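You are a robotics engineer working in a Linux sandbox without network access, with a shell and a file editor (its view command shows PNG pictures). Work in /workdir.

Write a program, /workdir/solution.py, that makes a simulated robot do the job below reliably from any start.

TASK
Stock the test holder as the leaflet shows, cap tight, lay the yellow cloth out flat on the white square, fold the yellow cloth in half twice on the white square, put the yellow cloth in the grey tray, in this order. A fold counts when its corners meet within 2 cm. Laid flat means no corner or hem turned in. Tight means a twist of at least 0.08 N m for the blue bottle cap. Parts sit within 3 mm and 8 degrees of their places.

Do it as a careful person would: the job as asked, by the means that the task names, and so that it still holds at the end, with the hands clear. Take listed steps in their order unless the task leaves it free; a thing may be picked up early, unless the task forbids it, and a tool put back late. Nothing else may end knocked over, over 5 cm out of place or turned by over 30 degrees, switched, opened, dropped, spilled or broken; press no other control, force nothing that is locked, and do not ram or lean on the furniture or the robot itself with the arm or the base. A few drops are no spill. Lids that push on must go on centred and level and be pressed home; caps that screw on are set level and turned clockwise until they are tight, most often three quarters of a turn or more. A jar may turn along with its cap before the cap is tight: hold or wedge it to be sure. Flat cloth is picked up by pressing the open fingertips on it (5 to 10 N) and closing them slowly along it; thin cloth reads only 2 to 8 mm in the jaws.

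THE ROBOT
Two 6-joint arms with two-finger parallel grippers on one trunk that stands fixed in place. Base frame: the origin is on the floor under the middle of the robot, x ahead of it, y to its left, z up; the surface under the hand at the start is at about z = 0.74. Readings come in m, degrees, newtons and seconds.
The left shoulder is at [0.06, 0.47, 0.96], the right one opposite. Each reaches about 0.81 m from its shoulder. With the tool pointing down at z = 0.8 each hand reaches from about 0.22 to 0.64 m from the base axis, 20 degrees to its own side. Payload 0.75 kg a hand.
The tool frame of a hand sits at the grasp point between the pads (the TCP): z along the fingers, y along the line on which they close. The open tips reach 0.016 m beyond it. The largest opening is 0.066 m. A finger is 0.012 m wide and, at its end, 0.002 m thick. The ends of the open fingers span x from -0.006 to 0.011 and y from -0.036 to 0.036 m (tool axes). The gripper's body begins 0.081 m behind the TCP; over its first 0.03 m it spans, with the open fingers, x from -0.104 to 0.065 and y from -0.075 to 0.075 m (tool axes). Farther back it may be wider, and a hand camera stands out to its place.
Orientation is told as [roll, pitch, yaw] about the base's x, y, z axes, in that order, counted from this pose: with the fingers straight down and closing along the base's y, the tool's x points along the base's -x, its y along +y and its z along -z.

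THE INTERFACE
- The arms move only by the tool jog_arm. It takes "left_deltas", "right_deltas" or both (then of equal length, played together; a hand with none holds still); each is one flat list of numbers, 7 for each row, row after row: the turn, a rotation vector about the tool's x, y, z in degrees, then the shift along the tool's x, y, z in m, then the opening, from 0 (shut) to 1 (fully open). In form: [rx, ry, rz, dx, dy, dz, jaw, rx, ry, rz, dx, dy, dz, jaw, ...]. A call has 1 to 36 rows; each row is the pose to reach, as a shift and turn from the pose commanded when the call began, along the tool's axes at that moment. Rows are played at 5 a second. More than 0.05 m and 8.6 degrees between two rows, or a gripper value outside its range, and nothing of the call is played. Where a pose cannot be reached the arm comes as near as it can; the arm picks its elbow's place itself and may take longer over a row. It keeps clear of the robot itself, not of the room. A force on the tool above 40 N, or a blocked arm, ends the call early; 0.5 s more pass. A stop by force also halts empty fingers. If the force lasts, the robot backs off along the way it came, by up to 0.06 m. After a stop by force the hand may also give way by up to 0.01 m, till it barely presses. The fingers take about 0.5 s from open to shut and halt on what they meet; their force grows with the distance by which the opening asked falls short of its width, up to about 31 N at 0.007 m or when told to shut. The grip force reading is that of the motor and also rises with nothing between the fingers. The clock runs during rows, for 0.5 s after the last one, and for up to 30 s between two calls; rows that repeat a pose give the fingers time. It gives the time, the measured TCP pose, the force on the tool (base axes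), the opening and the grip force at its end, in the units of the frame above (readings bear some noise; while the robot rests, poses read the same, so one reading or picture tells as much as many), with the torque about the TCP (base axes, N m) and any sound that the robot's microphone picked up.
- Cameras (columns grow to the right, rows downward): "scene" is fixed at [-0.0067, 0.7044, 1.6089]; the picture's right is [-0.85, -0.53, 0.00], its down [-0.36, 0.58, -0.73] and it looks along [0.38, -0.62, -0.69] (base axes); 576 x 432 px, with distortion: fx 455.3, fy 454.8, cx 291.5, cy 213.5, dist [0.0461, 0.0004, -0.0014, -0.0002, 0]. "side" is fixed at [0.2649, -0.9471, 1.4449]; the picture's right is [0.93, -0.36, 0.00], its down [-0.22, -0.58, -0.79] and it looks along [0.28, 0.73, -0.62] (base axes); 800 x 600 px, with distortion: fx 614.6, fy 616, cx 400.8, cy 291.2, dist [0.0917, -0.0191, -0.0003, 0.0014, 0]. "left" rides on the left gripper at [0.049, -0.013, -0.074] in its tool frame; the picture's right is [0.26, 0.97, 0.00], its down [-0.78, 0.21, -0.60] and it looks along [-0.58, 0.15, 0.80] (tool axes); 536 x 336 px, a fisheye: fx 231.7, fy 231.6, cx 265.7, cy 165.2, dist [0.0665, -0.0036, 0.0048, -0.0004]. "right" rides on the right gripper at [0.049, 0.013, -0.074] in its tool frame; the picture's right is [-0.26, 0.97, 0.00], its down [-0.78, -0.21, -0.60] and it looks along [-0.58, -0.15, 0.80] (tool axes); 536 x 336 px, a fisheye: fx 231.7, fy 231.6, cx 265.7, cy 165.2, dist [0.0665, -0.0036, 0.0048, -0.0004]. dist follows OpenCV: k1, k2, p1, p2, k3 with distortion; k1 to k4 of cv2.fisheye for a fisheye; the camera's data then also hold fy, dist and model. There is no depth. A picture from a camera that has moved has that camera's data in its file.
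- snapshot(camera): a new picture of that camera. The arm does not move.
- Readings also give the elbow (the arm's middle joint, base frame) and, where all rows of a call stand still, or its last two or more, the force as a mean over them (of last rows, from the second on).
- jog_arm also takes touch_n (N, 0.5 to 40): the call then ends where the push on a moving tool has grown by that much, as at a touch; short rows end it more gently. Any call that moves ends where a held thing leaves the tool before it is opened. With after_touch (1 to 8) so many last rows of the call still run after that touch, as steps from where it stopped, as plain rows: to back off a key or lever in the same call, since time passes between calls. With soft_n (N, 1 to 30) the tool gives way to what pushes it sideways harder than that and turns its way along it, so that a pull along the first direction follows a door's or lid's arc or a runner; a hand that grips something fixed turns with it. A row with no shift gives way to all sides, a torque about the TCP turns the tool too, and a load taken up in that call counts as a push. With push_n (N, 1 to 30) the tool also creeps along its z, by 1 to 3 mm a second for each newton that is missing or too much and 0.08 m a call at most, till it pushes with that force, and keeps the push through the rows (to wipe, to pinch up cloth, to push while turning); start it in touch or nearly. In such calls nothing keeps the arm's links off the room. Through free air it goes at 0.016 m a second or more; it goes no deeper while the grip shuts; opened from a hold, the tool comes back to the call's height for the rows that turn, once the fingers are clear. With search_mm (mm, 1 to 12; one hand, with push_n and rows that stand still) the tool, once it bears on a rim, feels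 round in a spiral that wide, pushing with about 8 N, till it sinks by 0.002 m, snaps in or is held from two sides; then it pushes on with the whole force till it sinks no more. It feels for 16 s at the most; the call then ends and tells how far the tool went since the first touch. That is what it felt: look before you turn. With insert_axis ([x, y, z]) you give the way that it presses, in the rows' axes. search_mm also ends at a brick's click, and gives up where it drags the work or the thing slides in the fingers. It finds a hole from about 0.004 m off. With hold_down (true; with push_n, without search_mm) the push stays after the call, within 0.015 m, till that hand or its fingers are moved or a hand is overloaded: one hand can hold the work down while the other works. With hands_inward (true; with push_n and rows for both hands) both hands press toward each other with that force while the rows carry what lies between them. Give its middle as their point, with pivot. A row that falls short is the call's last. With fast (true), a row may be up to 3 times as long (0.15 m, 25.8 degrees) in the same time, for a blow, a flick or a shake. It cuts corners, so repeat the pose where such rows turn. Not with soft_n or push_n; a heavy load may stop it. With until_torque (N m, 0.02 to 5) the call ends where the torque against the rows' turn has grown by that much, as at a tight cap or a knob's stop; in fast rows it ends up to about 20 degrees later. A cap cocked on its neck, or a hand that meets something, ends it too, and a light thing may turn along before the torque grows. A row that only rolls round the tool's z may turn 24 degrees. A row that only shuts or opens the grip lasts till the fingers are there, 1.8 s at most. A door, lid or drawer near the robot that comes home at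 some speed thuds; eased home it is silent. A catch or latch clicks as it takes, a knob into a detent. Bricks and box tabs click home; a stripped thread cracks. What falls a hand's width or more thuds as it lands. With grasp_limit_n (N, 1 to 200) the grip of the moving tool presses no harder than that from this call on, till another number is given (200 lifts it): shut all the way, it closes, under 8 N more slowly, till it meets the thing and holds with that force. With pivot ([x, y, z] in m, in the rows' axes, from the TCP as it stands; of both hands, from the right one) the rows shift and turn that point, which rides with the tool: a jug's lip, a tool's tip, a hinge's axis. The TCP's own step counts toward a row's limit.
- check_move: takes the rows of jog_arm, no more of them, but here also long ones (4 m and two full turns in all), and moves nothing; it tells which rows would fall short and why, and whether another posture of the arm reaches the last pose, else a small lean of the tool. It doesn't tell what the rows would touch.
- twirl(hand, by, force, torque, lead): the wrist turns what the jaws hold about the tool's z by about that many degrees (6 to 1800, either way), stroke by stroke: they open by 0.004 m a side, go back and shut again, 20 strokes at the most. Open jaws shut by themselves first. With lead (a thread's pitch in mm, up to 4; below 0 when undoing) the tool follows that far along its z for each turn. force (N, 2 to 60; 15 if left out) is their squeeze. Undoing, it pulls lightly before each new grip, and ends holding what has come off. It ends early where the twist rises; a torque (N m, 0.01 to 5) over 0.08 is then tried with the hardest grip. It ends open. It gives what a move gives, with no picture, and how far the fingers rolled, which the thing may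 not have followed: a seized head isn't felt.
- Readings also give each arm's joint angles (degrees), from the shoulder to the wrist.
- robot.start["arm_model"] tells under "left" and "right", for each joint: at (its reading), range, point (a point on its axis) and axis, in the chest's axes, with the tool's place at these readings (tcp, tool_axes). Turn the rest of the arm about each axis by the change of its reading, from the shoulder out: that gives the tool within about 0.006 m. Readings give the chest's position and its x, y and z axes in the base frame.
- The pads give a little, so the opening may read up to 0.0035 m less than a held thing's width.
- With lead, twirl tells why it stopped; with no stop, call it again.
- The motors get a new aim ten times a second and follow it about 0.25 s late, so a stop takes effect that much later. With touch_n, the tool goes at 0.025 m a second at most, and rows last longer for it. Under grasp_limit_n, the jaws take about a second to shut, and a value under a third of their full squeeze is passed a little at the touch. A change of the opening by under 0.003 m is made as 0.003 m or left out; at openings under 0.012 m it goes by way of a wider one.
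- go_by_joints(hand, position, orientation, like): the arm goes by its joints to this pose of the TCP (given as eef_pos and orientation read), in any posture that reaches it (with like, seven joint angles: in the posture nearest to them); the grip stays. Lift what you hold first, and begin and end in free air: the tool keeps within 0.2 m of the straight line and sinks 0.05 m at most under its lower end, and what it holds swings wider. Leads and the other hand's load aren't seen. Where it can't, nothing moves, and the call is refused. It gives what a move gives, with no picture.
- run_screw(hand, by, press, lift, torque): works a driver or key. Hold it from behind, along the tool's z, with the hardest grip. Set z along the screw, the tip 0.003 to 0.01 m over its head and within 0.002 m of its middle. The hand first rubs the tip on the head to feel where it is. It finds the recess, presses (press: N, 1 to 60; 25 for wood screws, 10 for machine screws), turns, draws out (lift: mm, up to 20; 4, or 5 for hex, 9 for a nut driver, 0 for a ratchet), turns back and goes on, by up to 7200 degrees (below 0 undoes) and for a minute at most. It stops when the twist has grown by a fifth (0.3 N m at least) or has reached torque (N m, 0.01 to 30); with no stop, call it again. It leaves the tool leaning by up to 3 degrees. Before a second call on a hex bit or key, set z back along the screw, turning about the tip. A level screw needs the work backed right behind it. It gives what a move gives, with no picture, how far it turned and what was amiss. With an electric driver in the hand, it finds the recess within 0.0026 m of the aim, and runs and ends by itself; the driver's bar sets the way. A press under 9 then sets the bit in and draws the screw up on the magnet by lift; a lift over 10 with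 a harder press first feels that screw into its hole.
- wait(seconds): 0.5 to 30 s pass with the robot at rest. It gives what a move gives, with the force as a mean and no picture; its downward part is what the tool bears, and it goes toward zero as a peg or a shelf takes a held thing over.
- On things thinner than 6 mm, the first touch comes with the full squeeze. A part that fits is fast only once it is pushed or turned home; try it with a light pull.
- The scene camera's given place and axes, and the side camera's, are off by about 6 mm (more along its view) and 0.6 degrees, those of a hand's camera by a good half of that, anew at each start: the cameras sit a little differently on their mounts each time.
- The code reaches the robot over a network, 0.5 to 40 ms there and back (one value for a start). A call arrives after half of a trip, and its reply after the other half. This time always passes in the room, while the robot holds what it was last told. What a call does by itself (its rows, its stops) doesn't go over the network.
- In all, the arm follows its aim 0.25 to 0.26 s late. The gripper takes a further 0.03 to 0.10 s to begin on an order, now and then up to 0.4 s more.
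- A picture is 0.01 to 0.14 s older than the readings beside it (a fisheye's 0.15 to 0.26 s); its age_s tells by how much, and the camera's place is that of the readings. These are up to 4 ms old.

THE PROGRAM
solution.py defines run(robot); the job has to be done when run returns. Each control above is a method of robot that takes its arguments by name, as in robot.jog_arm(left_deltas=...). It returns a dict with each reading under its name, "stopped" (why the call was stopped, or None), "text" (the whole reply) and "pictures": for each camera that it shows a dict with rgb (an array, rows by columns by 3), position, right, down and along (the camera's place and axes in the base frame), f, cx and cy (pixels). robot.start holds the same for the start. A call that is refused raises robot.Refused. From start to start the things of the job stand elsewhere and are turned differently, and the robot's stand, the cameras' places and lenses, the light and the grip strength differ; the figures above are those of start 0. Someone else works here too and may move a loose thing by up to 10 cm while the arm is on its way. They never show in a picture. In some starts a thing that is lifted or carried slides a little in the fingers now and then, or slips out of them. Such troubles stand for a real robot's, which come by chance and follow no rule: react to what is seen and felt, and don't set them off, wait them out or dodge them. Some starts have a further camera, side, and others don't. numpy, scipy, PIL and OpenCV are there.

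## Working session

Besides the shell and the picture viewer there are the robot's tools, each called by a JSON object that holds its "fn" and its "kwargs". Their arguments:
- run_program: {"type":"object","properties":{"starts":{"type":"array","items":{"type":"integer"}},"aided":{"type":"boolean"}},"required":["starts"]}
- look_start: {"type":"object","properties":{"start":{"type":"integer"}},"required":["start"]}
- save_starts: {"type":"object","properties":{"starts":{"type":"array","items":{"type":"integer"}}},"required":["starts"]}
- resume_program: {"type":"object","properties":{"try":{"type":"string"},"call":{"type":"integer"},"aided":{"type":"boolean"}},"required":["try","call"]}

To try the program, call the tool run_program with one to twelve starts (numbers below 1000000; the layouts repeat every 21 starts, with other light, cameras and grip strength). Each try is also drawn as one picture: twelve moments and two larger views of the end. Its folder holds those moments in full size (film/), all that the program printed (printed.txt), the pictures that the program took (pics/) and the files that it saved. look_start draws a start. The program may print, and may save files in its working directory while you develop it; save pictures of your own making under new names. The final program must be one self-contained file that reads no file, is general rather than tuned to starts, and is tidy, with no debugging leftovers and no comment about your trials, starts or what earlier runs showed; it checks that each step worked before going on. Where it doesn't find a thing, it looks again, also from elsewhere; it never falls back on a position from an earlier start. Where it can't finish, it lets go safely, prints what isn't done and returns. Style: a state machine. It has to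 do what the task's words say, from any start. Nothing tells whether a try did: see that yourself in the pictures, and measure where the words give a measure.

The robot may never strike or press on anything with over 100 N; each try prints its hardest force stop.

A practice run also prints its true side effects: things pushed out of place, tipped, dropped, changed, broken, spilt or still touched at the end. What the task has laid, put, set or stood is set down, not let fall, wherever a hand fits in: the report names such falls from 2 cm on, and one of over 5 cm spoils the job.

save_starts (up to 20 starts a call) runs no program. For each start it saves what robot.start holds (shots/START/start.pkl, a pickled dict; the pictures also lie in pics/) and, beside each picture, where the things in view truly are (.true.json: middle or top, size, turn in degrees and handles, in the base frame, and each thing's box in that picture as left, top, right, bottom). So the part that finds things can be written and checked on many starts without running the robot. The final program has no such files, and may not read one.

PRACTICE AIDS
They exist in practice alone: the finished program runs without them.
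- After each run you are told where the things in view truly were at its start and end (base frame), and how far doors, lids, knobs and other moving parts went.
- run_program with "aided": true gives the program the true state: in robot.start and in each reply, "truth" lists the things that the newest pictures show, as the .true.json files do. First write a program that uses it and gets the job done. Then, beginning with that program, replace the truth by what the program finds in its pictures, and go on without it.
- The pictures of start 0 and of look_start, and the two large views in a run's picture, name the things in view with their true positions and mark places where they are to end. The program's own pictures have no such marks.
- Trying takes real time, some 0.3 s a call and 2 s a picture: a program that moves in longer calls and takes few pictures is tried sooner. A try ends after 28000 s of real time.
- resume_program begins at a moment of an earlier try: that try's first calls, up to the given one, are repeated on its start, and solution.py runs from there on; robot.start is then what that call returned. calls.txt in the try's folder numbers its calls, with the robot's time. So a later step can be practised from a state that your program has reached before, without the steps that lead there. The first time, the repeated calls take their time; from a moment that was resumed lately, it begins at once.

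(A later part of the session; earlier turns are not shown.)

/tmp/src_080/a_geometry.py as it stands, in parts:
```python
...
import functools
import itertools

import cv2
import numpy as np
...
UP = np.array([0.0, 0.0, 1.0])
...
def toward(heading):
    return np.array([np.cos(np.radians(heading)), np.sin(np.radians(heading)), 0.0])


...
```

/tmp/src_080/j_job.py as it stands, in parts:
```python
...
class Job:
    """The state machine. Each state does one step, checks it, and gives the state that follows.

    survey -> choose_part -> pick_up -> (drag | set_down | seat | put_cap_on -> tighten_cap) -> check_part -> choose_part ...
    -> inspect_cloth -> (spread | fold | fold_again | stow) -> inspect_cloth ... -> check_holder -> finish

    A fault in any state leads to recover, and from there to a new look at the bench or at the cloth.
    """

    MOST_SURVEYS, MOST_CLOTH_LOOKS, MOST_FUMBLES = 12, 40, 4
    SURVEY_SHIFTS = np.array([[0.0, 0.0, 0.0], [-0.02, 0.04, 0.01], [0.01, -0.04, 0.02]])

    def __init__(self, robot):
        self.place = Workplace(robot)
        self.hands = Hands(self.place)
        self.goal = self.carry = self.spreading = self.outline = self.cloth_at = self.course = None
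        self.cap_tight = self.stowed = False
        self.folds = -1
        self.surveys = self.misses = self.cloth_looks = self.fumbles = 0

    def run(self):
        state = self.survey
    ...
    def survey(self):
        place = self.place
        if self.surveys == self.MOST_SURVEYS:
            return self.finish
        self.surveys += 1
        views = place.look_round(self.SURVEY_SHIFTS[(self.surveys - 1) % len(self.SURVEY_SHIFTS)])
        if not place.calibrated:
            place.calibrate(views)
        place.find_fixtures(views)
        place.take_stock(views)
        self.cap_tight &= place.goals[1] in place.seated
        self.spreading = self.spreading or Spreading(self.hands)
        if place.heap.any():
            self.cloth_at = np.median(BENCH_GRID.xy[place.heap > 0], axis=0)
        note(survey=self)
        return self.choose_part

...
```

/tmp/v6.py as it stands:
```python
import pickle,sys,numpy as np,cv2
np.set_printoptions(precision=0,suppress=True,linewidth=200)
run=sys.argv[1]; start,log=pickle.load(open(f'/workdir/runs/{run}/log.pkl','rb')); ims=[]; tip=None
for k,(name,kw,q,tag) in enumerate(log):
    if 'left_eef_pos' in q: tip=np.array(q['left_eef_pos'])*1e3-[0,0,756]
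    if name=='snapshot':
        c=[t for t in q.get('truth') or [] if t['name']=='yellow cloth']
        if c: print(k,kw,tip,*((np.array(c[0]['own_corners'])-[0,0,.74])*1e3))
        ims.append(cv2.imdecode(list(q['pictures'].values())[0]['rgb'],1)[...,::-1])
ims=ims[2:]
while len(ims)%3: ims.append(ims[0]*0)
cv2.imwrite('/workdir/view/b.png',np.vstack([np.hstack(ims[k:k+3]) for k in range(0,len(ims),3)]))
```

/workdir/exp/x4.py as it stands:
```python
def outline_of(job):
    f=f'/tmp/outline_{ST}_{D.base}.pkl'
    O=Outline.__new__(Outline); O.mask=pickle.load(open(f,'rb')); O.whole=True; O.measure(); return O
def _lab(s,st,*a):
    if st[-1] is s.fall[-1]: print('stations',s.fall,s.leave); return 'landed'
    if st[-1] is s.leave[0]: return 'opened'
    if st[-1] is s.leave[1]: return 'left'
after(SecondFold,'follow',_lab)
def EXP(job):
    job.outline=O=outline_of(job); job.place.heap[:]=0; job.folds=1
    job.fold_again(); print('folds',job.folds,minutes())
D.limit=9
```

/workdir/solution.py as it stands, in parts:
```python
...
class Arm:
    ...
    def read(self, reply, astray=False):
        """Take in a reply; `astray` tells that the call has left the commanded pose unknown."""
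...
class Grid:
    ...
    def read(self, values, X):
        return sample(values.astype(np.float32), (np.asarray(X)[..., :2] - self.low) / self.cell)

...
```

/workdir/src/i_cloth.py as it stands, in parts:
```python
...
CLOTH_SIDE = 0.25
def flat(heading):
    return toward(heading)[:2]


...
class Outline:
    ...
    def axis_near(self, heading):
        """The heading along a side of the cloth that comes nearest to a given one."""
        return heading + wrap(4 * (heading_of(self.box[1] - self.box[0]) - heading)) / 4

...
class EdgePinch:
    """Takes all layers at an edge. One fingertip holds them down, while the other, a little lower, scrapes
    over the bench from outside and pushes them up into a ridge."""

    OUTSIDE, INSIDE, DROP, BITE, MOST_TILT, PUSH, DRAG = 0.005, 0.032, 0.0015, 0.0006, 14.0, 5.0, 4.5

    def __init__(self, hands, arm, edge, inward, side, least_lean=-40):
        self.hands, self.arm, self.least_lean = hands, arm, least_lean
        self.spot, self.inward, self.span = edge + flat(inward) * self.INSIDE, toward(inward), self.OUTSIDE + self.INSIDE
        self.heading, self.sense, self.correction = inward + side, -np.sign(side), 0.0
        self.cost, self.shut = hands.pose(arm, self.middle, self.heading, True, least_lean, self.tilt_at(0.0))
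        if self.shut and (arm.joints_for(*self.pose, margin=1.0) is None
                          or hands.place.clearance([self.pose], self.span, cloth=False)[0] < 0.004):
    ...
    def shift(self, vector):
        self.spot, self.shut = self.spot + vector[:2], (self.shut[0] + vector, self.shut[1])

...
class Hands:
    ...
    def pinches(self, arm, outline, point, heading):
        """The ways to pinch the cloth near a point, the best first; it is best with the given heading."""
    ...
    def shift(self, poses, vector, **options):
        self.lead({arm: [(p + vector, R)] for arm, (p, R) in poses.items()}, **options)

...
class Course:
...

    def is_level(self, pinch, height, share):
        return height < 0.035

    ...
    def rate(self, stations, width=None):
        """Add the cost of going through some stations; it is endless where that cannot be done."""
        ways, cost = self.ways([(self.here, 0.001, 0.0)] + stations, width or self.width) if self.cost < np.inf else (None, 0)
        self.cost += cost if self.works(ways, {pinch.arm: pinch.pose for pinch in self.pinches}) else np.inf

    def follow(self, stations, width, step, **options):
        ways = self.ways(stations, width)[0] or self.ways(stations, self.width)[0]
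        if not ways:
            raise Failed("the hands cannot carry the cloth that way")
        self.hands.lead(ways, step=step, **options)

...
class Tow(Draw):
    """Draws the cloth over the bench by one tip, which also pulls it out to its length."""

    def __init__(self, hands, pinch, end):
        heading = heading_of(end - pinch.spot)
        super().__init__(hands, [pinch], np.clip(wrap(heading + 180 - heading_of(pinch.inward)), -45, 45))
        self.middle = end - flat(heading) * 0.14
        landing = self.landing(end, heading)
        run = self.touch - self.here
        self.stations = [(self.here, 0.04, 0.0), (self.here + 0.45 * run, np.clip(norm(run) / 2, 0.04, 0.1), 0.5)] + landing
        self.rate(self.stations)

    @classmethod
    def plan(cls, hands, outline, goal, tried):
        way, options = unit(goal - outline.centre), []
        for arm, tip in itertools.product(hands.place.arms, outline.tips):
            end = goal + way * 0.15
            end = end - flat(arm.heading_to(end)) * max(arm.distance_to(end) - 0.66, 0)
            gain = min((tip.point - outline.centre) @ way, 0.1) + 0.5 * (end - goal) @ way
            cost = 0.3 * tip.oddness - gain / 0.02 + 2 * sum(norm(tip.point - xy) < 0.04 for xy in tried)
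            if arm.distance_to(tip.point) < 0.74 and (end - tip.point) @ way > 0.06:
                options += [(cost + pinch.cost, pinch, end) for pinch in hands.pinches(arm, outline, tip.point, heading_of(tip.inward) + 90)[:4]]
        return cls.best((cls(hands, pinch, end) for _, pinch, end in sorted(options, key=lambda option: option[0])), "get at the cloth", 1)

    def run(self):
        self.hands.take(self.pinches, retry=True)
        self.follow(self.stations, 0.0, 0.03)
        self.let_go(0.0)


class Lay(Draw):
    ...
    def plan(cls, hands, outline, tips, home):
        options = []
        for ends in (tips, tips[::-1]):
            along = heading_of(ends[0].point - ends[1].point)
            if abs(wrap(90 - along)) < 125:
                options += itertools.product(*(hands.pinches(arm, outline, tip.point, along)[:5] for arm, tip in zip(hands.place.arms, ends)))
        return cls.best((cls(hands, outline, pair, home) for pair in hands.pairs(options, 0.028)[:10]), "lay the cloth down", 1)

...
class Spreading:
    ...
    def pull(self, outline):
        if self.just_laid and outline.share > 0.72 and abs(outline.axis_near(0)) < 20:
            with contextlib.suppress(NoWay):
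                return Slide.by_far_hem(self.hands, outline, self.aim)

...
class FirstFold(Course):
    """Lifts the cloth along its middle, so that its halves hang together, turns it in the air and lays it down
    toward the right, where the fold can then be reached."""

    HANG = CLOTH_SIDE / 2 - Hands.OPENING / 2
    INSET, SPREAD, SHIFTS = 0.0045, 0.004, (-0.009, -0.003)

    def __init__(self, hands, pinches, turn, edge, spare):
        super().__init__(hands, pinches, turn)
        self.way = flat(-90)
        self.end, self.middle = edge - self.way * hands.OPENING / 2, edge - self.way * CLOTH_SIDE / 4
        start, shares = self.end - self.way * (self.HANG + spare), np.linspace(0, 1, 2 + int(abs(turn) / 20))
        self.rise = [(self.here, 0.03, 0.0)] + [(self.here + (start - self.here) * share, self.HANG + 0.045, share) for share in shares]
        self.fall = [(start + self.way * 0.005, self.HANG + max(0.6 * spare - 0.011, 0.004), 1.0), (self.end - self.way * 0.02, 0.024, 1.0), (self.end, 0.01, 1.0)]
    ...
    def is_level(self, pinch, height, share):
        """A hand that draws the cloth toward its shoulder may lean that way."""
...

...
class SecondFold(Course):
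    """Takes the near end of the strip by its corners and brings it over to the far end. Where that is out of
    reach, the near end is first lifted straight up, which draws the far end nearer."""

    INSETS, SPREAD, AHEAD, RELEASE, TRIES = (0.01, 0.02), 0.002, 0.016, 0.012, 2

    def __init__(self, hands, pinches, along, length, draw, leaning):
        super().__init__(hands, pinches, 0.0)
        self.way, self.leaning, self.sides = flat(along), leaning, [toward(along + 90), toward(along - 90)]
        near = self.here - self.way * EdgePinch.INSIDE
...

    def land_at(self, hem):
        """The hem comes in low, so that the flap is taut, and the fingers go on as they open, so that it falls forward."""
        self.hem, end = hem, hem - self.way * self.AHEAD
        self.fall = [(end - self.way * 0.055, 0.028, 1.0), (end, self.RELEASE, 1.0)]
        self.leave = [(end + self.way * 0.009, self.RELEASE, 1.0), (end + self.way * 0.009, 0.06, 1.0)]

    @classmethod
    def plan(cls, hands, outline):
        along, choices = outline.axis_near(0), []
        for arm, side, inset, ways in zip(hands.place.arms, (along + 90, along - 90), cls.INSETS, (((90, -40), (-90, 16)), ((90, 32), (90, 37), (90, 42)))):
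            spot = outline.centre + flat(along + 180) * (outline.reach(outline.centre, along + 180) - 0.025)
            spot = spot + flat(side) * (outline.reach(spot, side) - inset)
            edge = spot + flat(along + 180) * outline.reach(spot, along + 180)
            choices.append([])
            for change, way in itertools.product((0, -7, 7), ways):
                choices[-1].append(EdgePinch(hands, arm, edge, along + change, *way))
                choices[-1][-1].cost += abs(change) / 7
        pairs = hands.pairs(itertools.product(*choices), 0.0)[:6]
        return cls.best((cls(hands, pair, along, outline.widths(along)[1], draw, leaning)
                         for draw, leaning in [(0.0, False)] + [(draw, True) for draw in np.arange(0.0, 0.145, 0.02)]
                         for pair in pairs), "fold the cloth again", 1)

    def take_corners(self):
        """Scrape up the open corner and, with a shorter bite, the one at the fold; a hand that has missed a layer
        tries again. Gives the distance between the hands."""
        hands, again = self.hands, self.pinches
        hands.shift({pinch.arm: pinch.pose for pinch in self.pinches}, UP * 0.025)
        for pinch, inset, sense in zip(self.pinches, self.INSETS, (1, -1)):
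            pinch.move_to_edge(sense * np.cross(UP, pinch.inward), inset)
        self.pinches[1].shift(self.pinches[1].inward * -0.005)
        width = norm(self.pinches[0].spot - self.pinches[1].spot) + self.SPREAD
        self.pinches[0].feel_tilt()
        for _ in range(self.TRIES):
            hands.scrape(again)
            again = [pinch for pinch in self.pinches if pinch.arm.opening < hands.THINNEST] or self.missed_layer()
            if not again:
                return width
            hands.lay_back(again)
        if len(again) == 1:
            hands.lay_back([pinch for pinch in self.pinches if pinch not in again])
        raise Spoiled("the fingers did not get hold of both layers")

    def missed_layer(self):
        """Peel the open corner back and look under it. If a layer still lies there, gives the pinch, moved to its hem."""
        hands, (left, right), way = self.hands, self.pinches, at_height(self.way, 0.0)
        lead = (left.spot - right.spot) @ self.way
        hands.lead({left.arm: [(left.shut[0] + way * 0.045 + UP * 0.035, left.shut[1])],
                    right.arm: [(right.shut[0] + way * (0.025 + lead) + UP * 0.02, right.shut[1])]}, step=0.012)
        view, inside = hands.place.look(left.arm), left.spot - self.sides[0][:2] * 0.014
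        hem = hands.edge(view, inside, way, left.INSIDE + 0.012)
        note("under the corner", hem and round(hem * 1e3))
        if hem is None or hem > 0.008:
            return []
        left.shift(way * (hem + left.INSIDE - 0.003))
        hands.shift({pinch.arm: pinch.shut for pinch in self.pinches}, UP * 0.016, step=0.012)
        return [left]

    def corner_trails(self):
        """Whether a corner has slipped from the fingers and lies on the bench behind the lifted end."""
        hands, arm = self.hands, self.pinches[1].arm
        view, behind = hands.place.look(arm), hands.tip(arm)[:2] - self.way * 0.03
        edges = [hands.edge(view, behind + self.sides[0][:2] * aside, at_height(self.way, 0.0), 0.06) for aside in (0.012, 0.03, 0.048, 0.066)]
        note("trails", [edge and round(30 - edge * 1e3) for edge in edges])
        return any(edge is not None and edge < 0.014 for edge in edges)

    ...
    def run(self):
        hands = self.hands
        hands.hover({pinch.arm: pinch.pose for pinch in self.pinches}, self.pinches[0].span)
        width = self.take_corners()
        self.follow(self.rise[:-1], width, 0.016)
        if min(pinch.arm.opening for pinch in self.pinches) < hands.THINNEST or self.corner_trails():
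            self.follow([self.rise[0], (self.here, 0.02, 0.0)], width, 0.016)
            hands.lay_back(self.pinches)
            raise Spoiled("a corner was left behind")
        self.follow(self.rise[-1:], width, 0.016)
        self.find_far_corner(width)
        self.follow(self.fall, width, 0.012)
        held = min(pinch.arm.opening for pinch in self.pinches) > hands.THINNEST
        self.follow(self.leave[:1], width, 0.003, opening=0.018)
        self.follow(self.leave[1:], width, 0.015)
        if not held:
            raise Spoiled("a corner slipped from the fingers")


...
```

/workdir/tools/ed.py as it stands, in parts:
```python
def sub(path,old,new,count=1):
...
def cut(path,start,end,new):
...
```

```bash
cd /workdir; python3 - <<'E'
import sys; sys.path.insert(0,'tools')
from ed import *
f='i_cloth.py'
sub(f,"0.0045, 0.004, (-0.009, -0.003)","0.0045, 0.004, (-0.0047, -0.003)")
sub(f,"0.005, 0.032, 0.0015,","0.005, 0.029, 0.0015,")
sub(f,"        self.pinches[1].shift(self.pinches[1].inward * -0.005)\n","")
sub(f,'''        """Scrape up the open corner and, with a shorter bite, the one at the fold; a hand that has missed a layer
        tries again. Gives the distance between the hands."""''','''        """Scrape up the open corner and the one at the fold; a hand that has missed a layer tries again.
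        Gives the distance between the hands."""''')
cut(f,'''    """Takes the near end of the strip by its corners''',"    def is_level(self, pinch, height, share):\n        return not (share",'''    """Takes the near end of the strip by its corners and brings it over to the far end. It is first lifted steeply,
    so that it hangs straight; where the far end is out of reach, a higher lift draws it nearer."""

    INSETS, SPREAD, AHEAD, RELEASE, TRIES = (0.01, 0.02), 0.002, 0.022, 0.012, 2

    def __init__(self, hands, pinches, along, length, draw, leaning):
        super().__init__(hands, pinches, 0.0)
        self.way, self.leaning, self.sides = flat(along), leaning, [toward(along + 90), toward(along - 90)]
        near = self.here - self.way * EdgePinch.INSIDE
        far, height = near + self.way * (length - draw), max(0.03 + 1.3 * draw, 0.085)
        self.middle = far - self.way * CLOTH_SIDE / 4
        self.rise = [(near + self.way * max(0.06 - 1.25 * draw, 0.01), height, 0.0),
                     (far - self.way * (0.15 if draw > 0.03 else 0.165), max(0.085, 0.8 * height), 0.0), (far - self.way * 0.1, 0.085, 1.0)]
        self.land_at(far + self.way * max(0.1 * draw, 0.008))
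        self.rate(self.rise + self.fall + self.leave)
        self.land_at(far)

''')
cut(f,"    def land_at(self, hem):","    @classmethod\n    def plan(cls, hands, outline):\n        along, choices",'''    def land_at(self, hem):
        """The hem stands up between the fingers and falls forward when they open."""
        self.hem, end = hem, hem - self.way * self.AHEAD
        self.fall = [(end - self.way * 0.018, 0.036, 1.0), (end, self.RELEASE, 1.0)]
        self.leave = [(end + self.way * 0.012, self.RELEASE, 1.0), (end + self.way * 0.012, 0.06, 1.0)]

''')
sub(f,"[(0.0, False)] + [(draw, True) for draw in np.arange(0.0, 0.145, 0.02)]","[(0.012, False), (0.012, True)] + [(draw, True) for draw in np.arange(0.02, 0.145, 0.02)]")
sub(f,"self.follow(self.leave[:1], width, 0.003, opening=0.018)","self.follow(self.leave[:1], width, 0.004, opening=0.026)")
sub(f,'''[(left.shut[0] + way * 0.045 + UP * 0.035, left.shut[1])],
                    right.arm: [(right.shut[0] + way * (0.025 + lead) + UP * 0.02, right.shut[1])]}, step=0.012)''','''[(left.shut[0] + way * 0.032 + UP * 0.06 - self.sides[0] * 0.002, left.shut[1])],
                    right.arm: [(right.shut[0] + way * (0.014 + lead) + UP * 0.04, right.shut[1])]}, step=0.012)''')
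sub(f,'"""Peel the open corner back and look under it.','"""Lift the open corner and look under it.')
sub(f,"hem is None or hem > 0.008","hem is None or hem > 0.0")
sub(f,"edge is not None and edge < 0.014 for edge in edges","edge is not None and edge < -0.01 for edge in edges")
sub(f,"self.follow([self.rise[0], (self.here, 0.02, 0.0)], width, 0.016)","self.follow([(self.here + self.way * 0.03, 0.05, 0.0), (self.here, 0.02, 0.0)], width, 0.016)")
sub(f,"if self.just_laid and outline.share > 0.72 and abs(outline.axis_near(0)) < 20:","if self.just_laid and outline.share > 0.58 and outline.hem_lengths[0] > 0.18 and abs(outline.axis_near(0)) < 20:")
sub('a_geometry.py',"import itertools\n","import itertools\nimport time\n")
j='j_job.py'
sub(j,"MOST_SURVEYS, MOST_CLOTH_LOOKS, MOST_FUMBLES = 12, 40, 4","MOST_SURVEYS, MOST_CLOTH_LOOKS, MOST_FUMBLES, MOST_SECONDS = 12, 120, 4, 4300")
sub(j,"        self.surveys = self.misses = self.cloth_looks = self.fumbles = 0\n","        self.surveys = self.misses = self.cloth_looks = self.fumbles = 0\n        self.deadline = time.time() + self.MOST_SECONDS\n")
sub(j,"if self.surveys == self.MOST_SURVEYS:","if self.surveys == self.MOST_SURVEYS or time.time() > self.deadline:")
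sub(j,'''        place = self.place
        if self.cloth_looks == self.MOST_CLOTH_LOOKS:
            return self.finish
''','''        place = self.place
        if self.cloth_looks == self.MOST_CLOTH_LOOKS or time.time() > self.deadline:
            return self.finish
''')
E
python3 tools/build.py dev exp/w0.py exp/x4.py && python3 -c "import ast;ast.parse(open('solution.py').read())" && (time python3 /tmp/fe.py 076_start203 076_start205 076_start210 076_start200 2>&1 | cut -c1-260)
```

```text
== 076_start203 sq [0.44 0.28] aim [0.42 0.26] tray [ 0.37 -0.24] -7
 F1 5.4 5.1 [-90, 82] over 12 l[560 274]l16h-21 r[316 272]l62h71 | l[560 123]l15h0 r[316 121]l33h67
 F2 2.5 5.3 l[337 246]l7h-90 r[337 140]l33h90 | l[318 246]l14h-90 r[318 140]l34h90 | l[458 246]l11h-90 r[458 140]l47h57
 S 1.3 0.3 90 end facing [[-3, 385, -135], [-31, 333, -128], [-58, 271, -121], [-77, 204, -114], [-84, 134, -105], [-72, 65, -93], [-36, 0, -77], [31, -57, -56]] r[366 141]l31h63 | r[ 400 -301]l7h26
== 076_start205 sq [0.44 0.14] aim [0.44 0.13] tray [ 0.37 -0.38] 4
 F1 2.8 0.6 [-90, 90] over -44 l[560 216]l16h-27 r[316 214]l46h69 | l[560  30]l33h0 r[316  28]l33h63
 F2 2.1 1.1 l[337 154]l13h-90 r[337  48]l33h90 | l[391 154]l13h-90 r[391  48]l33h90 | l[546 154]l11h-90 r[546  48]l39h47
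 S 1.3 0.3 90 end facing [[86, 428, -135], [51, 369, -128], [10, 297, -124], [-28, 217, -119], [-53, 136, -112], [-56, 60, -102], [-28, -4, -85], [40, -51, -57]] r[454  47]l21h53 | r[ 408 -431]l5h6
== 076_start210 sq [0.48 0.04] aim [0.48 0.04] tray [ 0.4  -0.49] 9
 F1 2.8 1.6 [-90, 90] over -149 l[587 228]l16h-25 r[343 226]l50h68 | l[587  42]l37h0 r[343  40]l33h61
 F2 2.4 2.9 l[363 166]l9h-90 r[363  60]l33h90 | l[404 166]l13h-90 r[404  60]l33h90 | l[544 166]l11h-90 r[544  60]l41h48
 S 1.6 0.4 -90 end facing [[50, 549, -135], [12, 474, -125], [-26, 379, -117], [-57, 274, -110], [-72, 169, -102], [-65, 74, -92], [-29, -1, -76], [45, -47, -51]] r[452  61]l21h54 | r[ 447 -535]l7h-10
== 076_start200 sq [0.44 0.19] aim [0.44 0.18] tray [ 0.36 -0.34] 2
 F1 2.6 0.6 [-90, 90] over -8 l[553 235]l16h-25 r[309 233]l50h70 | l[553  49]l25h0 r[309  47]l33h64
 F2 2.3 1.1 l[331 172]l9h-90 r[331  66]l33h90 | l[385 172]l13h-90 r[385  66]l33h90 | l[540 172]l11h-90 r[540  66]l41h48
 S 1.3 0.3 90 end facing [[86, 404, -135], [53, 348, -129], [12, 281, -125], [-26, 206, -120], [-51, 130, -114], [-55, 58, -104], [-28, -4, -86], [39, -52, -58]] r[448  67]l25h54 | r[ 401 -389]l5h13
real	0m20.766s
user	0m20.678s
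sys	0m0.104s
```

```bash
cd /workdir && ls && ls runs | tail -5 && wc -l src/*.py && cat tools/build.py
```

```text
__pycache__
cal
exp
lib.py
pics
runs
shots
solution.py
src
start0
tools
view
080_start303
080_start304
080_start305
080_start306
080_start308
   180 src/a_geometry.py
   310 src/b_arm.py
   237 src/c_views.py
   207 src/d_shapes.py
   328 src/e_scene.py
   249 src/f_room.py
   183 src/g_parts.py
   231 src/h_stock.py
   971 src/i_cloth.py
   237 src/j_job.py
  3133 total
"""build.py: lib.py only; build.py dev [files]: solution.py with the harness; build.py final: the clean program"""
import sys,glob,re
txt=''.join(open(p).read() for p in sorted(glob.glob('/workdir/src/[a-y]_*.py')))
open('/workdir/lib.py','w').write(txt+'\n\ndef note(*a,**k):\n    if a and VERBOSE: print("   ",*a)\nVERBOSE=False\n')
if len(sys.argv)>1:
    if sys.argv[1]=='final': txt=re.sub(r'^ *note\(.*\n','',txt,flags=re.M)
    else: txt+=''.join(open(a).read() for a in ['/workdir/exp/dbg.py']+sys.argv[2:])
    compile(txt,'solution.py','exec')
    open('/workdir/solution.py','w').write(txt)
```

{"fn": "resume_program", "kwargs": {"try": "055_start38", "call": 235, "aided": true}}

```text
start 38: the program ran to its end; ended at 427 s after 34 calls; force stops 0; side effects: none; picture: runs/081_start38/film.png
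truly, at the start (base frame, m): cleaner bottle middle [0.572, -0.107, 0.776], turned 79.0 degrees; black loupe middle [0.518, -0.3, 0.755], turned -3.0 degrees; orange brush middle [0.579, -0.196, 0.745], turned -164.0 degrees; green test cell middle [0.571, -0.294, 0.765], turned 42.0 degrees; green test cell middle [0.657, -0.187, 0.765], turned -159.0 degrees; green test cell middle [0.662, -0.395, 0.765], turned -113.0 degrees; blue bottle cap middle [0.62, -0.387, 0.747], turned -159.0 degrees; yellow cloth middle [0.33, -0.18, 0.76], its own corners [[0.309, -0.111, 0.741], [0.261, -0.184, 0.741], [0.305, -0.255, 0.741], [0.412, -0.165, 0.74]], 26% lying open; white square top [0.435, 0.09, 0.74], turned -90.0 degrees; grey tray top [0.341, -0.456, 0.743], turned -91.0 degrees; grey tray middle [0.341, -0.456, 0.751], turned -91.0 degrees; green safe speaker middle [0.347, -0.586, 0.756], turned -90.0 degrees; silver power switch middle [0.305, -0.586, 0.757], turned -90.0 degrees; green safe speaker middle [0.347, -0.622, 0.756], turned -90.0 degrees; silver power switch middle [0.305, -0.622, 0.757], turned -90.0 degrees; white parts board middle [0.325, -0.64, 0.747], turned -90.0 degrees
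truly, at the end (base frame, m): cleaner bottle middle [0.572, -0.107, 0.776], turned 79.0 degrees; black loupe middle [0.518, -0.3, 0.755], turned -3.0 degrees; orange brush middle [0.579, -0.196, 0.745], turned -164.0 degrees; green test cell middle [0.571, -0.294, 0.765], turned 42.0 degrees; green test cell middle [0.657, -0.187, 0.765], turned -159.0 degrees; green test cell middle [0.662, -0.395, 0.765], turned -113.0 degrees; blue bottle cap middle [0.62, -0.387, 0.747], turned -159.0 degrees; yellow cloth middle [0.5, 0.115, 0.744], its own corners [[0.556, 0.176, 0.744], [0.571, 0.165, 0.742], [0.557, 0.168, 0.746], [0.553, 0.175, 0.743]], 25% lying open; white square top [0.435, 0.09, 0.74], turned -90.0 degrees; grey tray top [0.341, -0.456, 0.743], turned -91.0 degrees; blue t-shirt middle [0.505, 0.417, 0.757], its own corners (two of the hem, then the upper outer ends) [[0.349, 0.239, 0.767], [0.602, 0.361, 0.796], [0.644, 0.41, 0.799], [0.304, 0.541, 0.744]], the middle of its top edge [0.587, 0.537, 0.757], 30% lying open
```

```bash
cd /workdir && cat runs/081_start38/out.txt; python3 /tmp/v6.py 081_start38; cat src/j_job.py
```

```text
RESUMED /workdir/runs/055_start38/states.pkl inspect_cloth
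   SecondFold 3.6 [('l', [321, 175], 90), ('r', [323, 78], 90)] turn 0 way [1. 0.]
      edge [-2.  -1.5 -1.5 -1.5 -2. ]
      edge [0.5 0.5 0.5 0.5 0.5]
      edge [4.5 5.5 6.5 7.  7. ]
      edge [0.  0.  0.5 0.5 0. ]
      felt [0.39 1.43] 0.2
      shut [-0.935 -2.696  1.314] [-5.998  3.311  6.225]
      scraped [('l', 0.0019), ('r', 0.0021)]
      edge [15.  16.  17.  18.5 19.5]
      under the corner 17
      edge [56.5 53.5 51.5 49.5 47.5]
      edge [47.  45.5 44.  42.5 41. ]
      edge [39.5 38.5 36.5 35.  33. ]
      edge [32.  30.  28.  26.  24.5]
      trails [-22, -14, -7, 2]
      edge [-6.5 -6.5 -6.5 -6.5 -6.5]
      edge [1.5 1.5 1.5 1.  1. ]
      far corner [540.224 183.667] -6.499999999999978 1.5000000000000187
stations [(array([0.507, 0.125]), 0.036, 1.0), (array([0.525, 0.125]), 0.012, 1.0)] [(array([0.537, 0.125]), 0.012, 1.0), (array([0.537, 0.125]), 0.06, 1.0)]
    @ landed 263 1.9 2.1 top 26 [35,50,1] [11,40,25] [11,45,25] [33,49,0] max 35
    @ opened 266 25.8 26.2 top 28 [21,50,5] [24,34,28] [15,38,19] [18,49,3] max 30
    @ left 269 25.8 26.2 top 21 [19,50,4] [34,39,2] [20,42,6] [16,49,3] max 21
folds 1 2.602924970785777
END 269 426.6
7 {'camera': 'left'} [305. 169.  25.] [566. 177.   5.] [309. 182.   3.] [303. 180.   1.] [559. 175.   3.]
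9 {'camera': 'right'} [305. 168.  25.] [566. 177.   5.] [309. 182.   3.] [303. 180.   1.] [559. 175.   3.]
18 {'camera': 'left'} [347. 167.  58.] [561. 175.   5.] [357. 168.  72.] [357. 172.  72.] [559. 174.   3.]
21 {'camera': 'right'} [384. 171.  90.] [553. 176.   5.] [382. 170.  97.] [382. 174.  97.] [553. 175.   3.]
24 {'camera': 'left'} [449. 171.  90.] [554. 176.   5.] [447. 168.  96.] [446. 173.  96.] [553. 175.   3.]
26 {'camera': 'left'} [536. 170.  19.] [556. 176.   1.] [532. 166.  25.] [532. 171.  25.] [554. 175.   0.]
27 {'camera': 'right'} [536. 170.  19.] [556. 176.   1.] [532. 166.  25.] [532. 171.  25.] [554. 175.   0.]
29 {'camera': 'left'} [549. 173.  19.] [556. 176.   5.] [559. 160.  28.] [550. 164.  19.] [553. 175.   3.]
30 {'camera': 'right'} [549. 173.  19.] [556. 176.   5.] [559. 160.  28.] [550. 164.  19.] [553. 175.   3.]
32 {'camera': 'left'} [548. 171.  67.] [556. 176.   4.] [571. 165.   2.] [557. 168.   6.] [553. 175.   3.]
33 {'camera': 'right'} [548. 171.  67.] [556. 176.   4.] [571. 165.   2.] [557. 168.   6.] [553. 175.   3.]


# ---------------------------------------------------------------- the job

class Job:
    """The state machine. Each state does one step, checks it, and gives the state that follows.

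    survey -> choose_part -> pick_up -> (drag | set_down | seat | put_cap_on -> tighten_cap) -> check_part -> choose_part ...
    -> inspect_cloth -> (spread | fold | fold_again | stow) -> inspect_cloth ... -> check_holder -> finish

    A fault in any state leads to recover, and from there to a new look at the bench or at the cloth.
    """

    MOST_SURVEYS, MOST_CLOTH_LOOKS, MOST_FUMBLES, MOST_SECONDS = 12, 120, 4, 4300
    SURVEY_SHIFTS = np.array([[0.0, 0.0, 0.0], [-0.02, 0.04, 0.01], [0.01, -0.04, 0.02]])

    def __init__(self, robot):
        self.place = Workplace(robot)
        self.hands = Hands(self.place)
        self.goal = self.carry = self.spreading = self.outline = self.cloth_at = self.course = None
        self.cap_tight = self.stowed = False
        self.folds = -1
        self.surveys = self.misses = self.cloth_looks = self.fumbles = 0
        self.deadline = time.time() + self.MOST_SECONDS

    def run(self):
        state = self.survey
        while state:
            note(state=state)
            try:
                state = state()
            except Exception as fault:
                print(f"{state.__name__.replace('_', ' ')}: {fault}")
                note(fault=fault)
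                state = self.recover

    def open_goals(self):
        return [goal for goal in self.place.goals if goal not in self.place.seated or goal.shape is CAP and not self.cap_tight]

    @property
    def stocked(self):
        return bool(self.place.goals) and not self.open_goals()

    # ---- the holder

    def survey(self):
        place = self.place
        if self.surveys == self.MOST_SURVEYS or time.time() > self.deadline:
            return self.finish
        self.surveys += 1
        views = place.look_round(self.SURVEY_SHIFTS[(self.surveys - 1) % len(self.SURVEY_SHIFTS)])
        if not place.calibrated:
            place.calibrate(views)
        place.find_fixtures(views)
        place.take_stock(views)
        self.cap_tight &= place.goals[1] in place.seated
        self.spreading = self.spreading or Spreading(self.hands)
        if place.heap.any():
            self.cloth_at = np.median(BENCH_GRID.xy[place.heap > 0], axis=0)
        note(survey=self)
        return self.choose_part

    def choose_part(self):
        """Plan the next carry for the first part of the leaflet that is not yet in its place."""
        place = self.place
        if self.stocked:
            return self.inspect_cloth
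        self.goal = goal = self.open_goals()[0]
        if goal in place.seated:
            place.seated.remove(goal)
            place.loose.append(Body(CAP, goal.at(0.002)))
        parts = sorted((part for part in place.loose if part.shape is goal.shape), key=lambda part: norm(part.middle - goal.foot))
        for roomy, part in itertools.product((True, False), parts):
            with contextlib.suppress(Failed):
                self.carry = Carry(place, Planner(place, part, goal, roomy).next_transfer())
                note(carry=self.carry)
                return self.pick_up
        self.misses += 1
        print(f"the {goal.shape.name} is " + ("out of reach" if parts else "not to be seen"))
        return self.survey if self.misses % 2 else self.uncover

    def uncover(self):
        """Lift the cloth aside, for a part may lie under it or too near it."""
        place, outline = self.place, self.hands.find(self.cloth_spots(), 0.003)
        spots = [self.spreading.home + [x, y] for x in (-0.07, 0.0) for y in (-0.1, -0.05, 0.0, 0.05, 0.1)]
        things = [outline.centre, place.tray.origin[:2]] + [part.middle[:2] for part in place.loose]
        self.cloth_at = max(spots, key=lambda spot: norm(np.array(things) - spot).min())
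        Lift.plan(self.hands, outline, self.cloth_at).run()
        return self.survey

    def pick_up(self):
        transfer = self.carry.transfer
        self.carry.pick_up()
        self.misses = 0
        if self.carry.way_nearer() is not None:
            return self.drag
        if transfer.target is not self.goal:
            return self.set_down
        if self.goal.shape is not CAP:
            return self.seat
        return self.tighten_cap if norm(transfer.part.foot - self.goal.foot) < 0.003 else self.put_cap_on

    def drag(self):
        self.carry.drag(self.carry.way_nearer())
        return self.survey

    def set_down(self):
        self.carry.set_down()
        return self.choose_part

    def seat(self):
        self.carry.seat()
        return self.check_part

    def put_cap_on(self):
        self.carry.set_on_bottle()
        return self.tighten_cap

    def tighten_cap(self):
        self.carry.held = None
        self.cap_tight = Capping(self.place, self.carry.arm).tighten()
        self.carry.let_go()
        return self.check_part

    def check_part(self):
        if not self.place.sits([self.place.look(self.carry.arm)], self.goal):
            raise Moved(f"the {self.goal.shape.name} is not seen in its place")
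        self.place.seated.append(self.goal)
        if self.goal.shape is CAP and not self.cap_tight:
            raise Failed("the cap is not tight yet")
        return self.choose_part

    # ---- the cloth

    def cloth_spots(self):
        square, tray = self.place.square.origin[:2], self.place.tray.origin[:2]
        return [spot for spot in (self.cloth_at, (square + tray) / 2, square, tray) if spot is not None]

    def inspect_cloth(self):
        place = self.place
        if self.cloth_looks == self.MOST_CLOTH_LOOKS or time.time() > self.deadline:
            return self.finish
        self.cloth_looks += 1
        place.heap[:] = 0.0
        self.outline = outline = self.hands.find(self.cloth_spots(), 0.003 + 0.002 * max(self.folds, 0))
        self.cloth_at = outline.centre
        note(outline=outline, job=self)
        return self.judge_cloth

    def judge_cloth(self):
        """Each fold counts only if the stage before it was seen on the square."""
        place, folds, hems = self.place, self.outline.folds(self.spreading.leniency), self.hands.point(self.outline.border)
        on_square = np.abs(place.square.own(hems)[:, :2]).max() < Square.HALF + (0.012 if folds else 0.007)
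        if self.fumbles == self.MOST_FUMBLES:
            return self.start_over
        if self.folds == 2 and self.outline.is_quarter():
            self.stowed = np.abs(place.tray.own(hems)[:, :2]).max() < Tray.HALF + 0.015
            return self.check_holder if self.stowed else self.stow
        self.stowed = False
        if folds is not None and folds <= self.folds + 1 and on_square:
            self.folds = folds
            return (self.fold, self.fold_again, self.stow)[folds]
        return self.start_over

    def start_over(self):
        """A cloth that has been folded is best opened by its free corners, which lie on the left."""
        if isinstance(self.course, (FirstFold, SecondFold)):
            self.spreading.tried = list(self.outline.corners[2:])
        self.folds, self.fumbles, self.course = -1, 0, None
        return self.spread

    def spread(self):
        self.cloth_at = self.spreading.step(self.outline)
        return self.inspect_cloth

    def fold(self):
        return self.follow(lambda: FirstFold.plan(self.hands, self.outline))

    def fold_again(self):
        return self.follow(lambda: SecondFold.plan(self.hands, self.outline))

    def stow(self):
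        if norm(self.outline.centre - self.place.tray.origin[:2]) > 0.25:
            self.place.find_tray()
        return self.follow(lambda: Stow.plan(self.hands, self.outline, self.course if isinstance(self.course, Stow) else None))

    def follow(self, plan):
        """Run a course with the cloth; where there is none from how it lies, it is laid out anew."""
        try:
            self.course = plan()
        except NoWay as fault:
            print(fault)
            return self.start_over
        note(course=self.course)
        self.fumbles += 1
        try:
            self.course.run()
        except Spoiled as fault:
            print(fault)
            self.folds = -1
        self.fumbles, self.cloth_at = 0, self.course.middle
        return self.inspect_cloth

    # ---- the end

    def check_holder(self):
        place = self.place
        views = place.look_at(place.holder.origin)
        place.seated = [goal for goal in place.goals if place.sits(views, goal)]
        return self.finish if self.stocked else self.survey

    def put_down(self):
        if self.carry and self.carry.held:
                self.carry.put_back()
            self.carry.held = None
        for arm in self.place.arms:
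                self.place.free(arm)

    def recover(self):
        self.put_down()
        return self.inspect_cloth if self.stocked else self.survey

    def finish(self):
        self.put_down()
            self.place.park_both()
        steps = {"stock the test holder": self.place.goals and len(self.place.seated) == len(self.place.goals),
                 "tighten the cap": self.cap_tight, "lay the cloth out flat": self.folds >= 0,
                 "fold the cloth twice": self.folds == 2, "put the cloth in the tray": self.stowed}
        left = [step for step, done in steps.items() if not done]
        print("Not done: " + ", ".join(left) if left else "The job is done.")


def run(robot):
    Job(robot).run()
```

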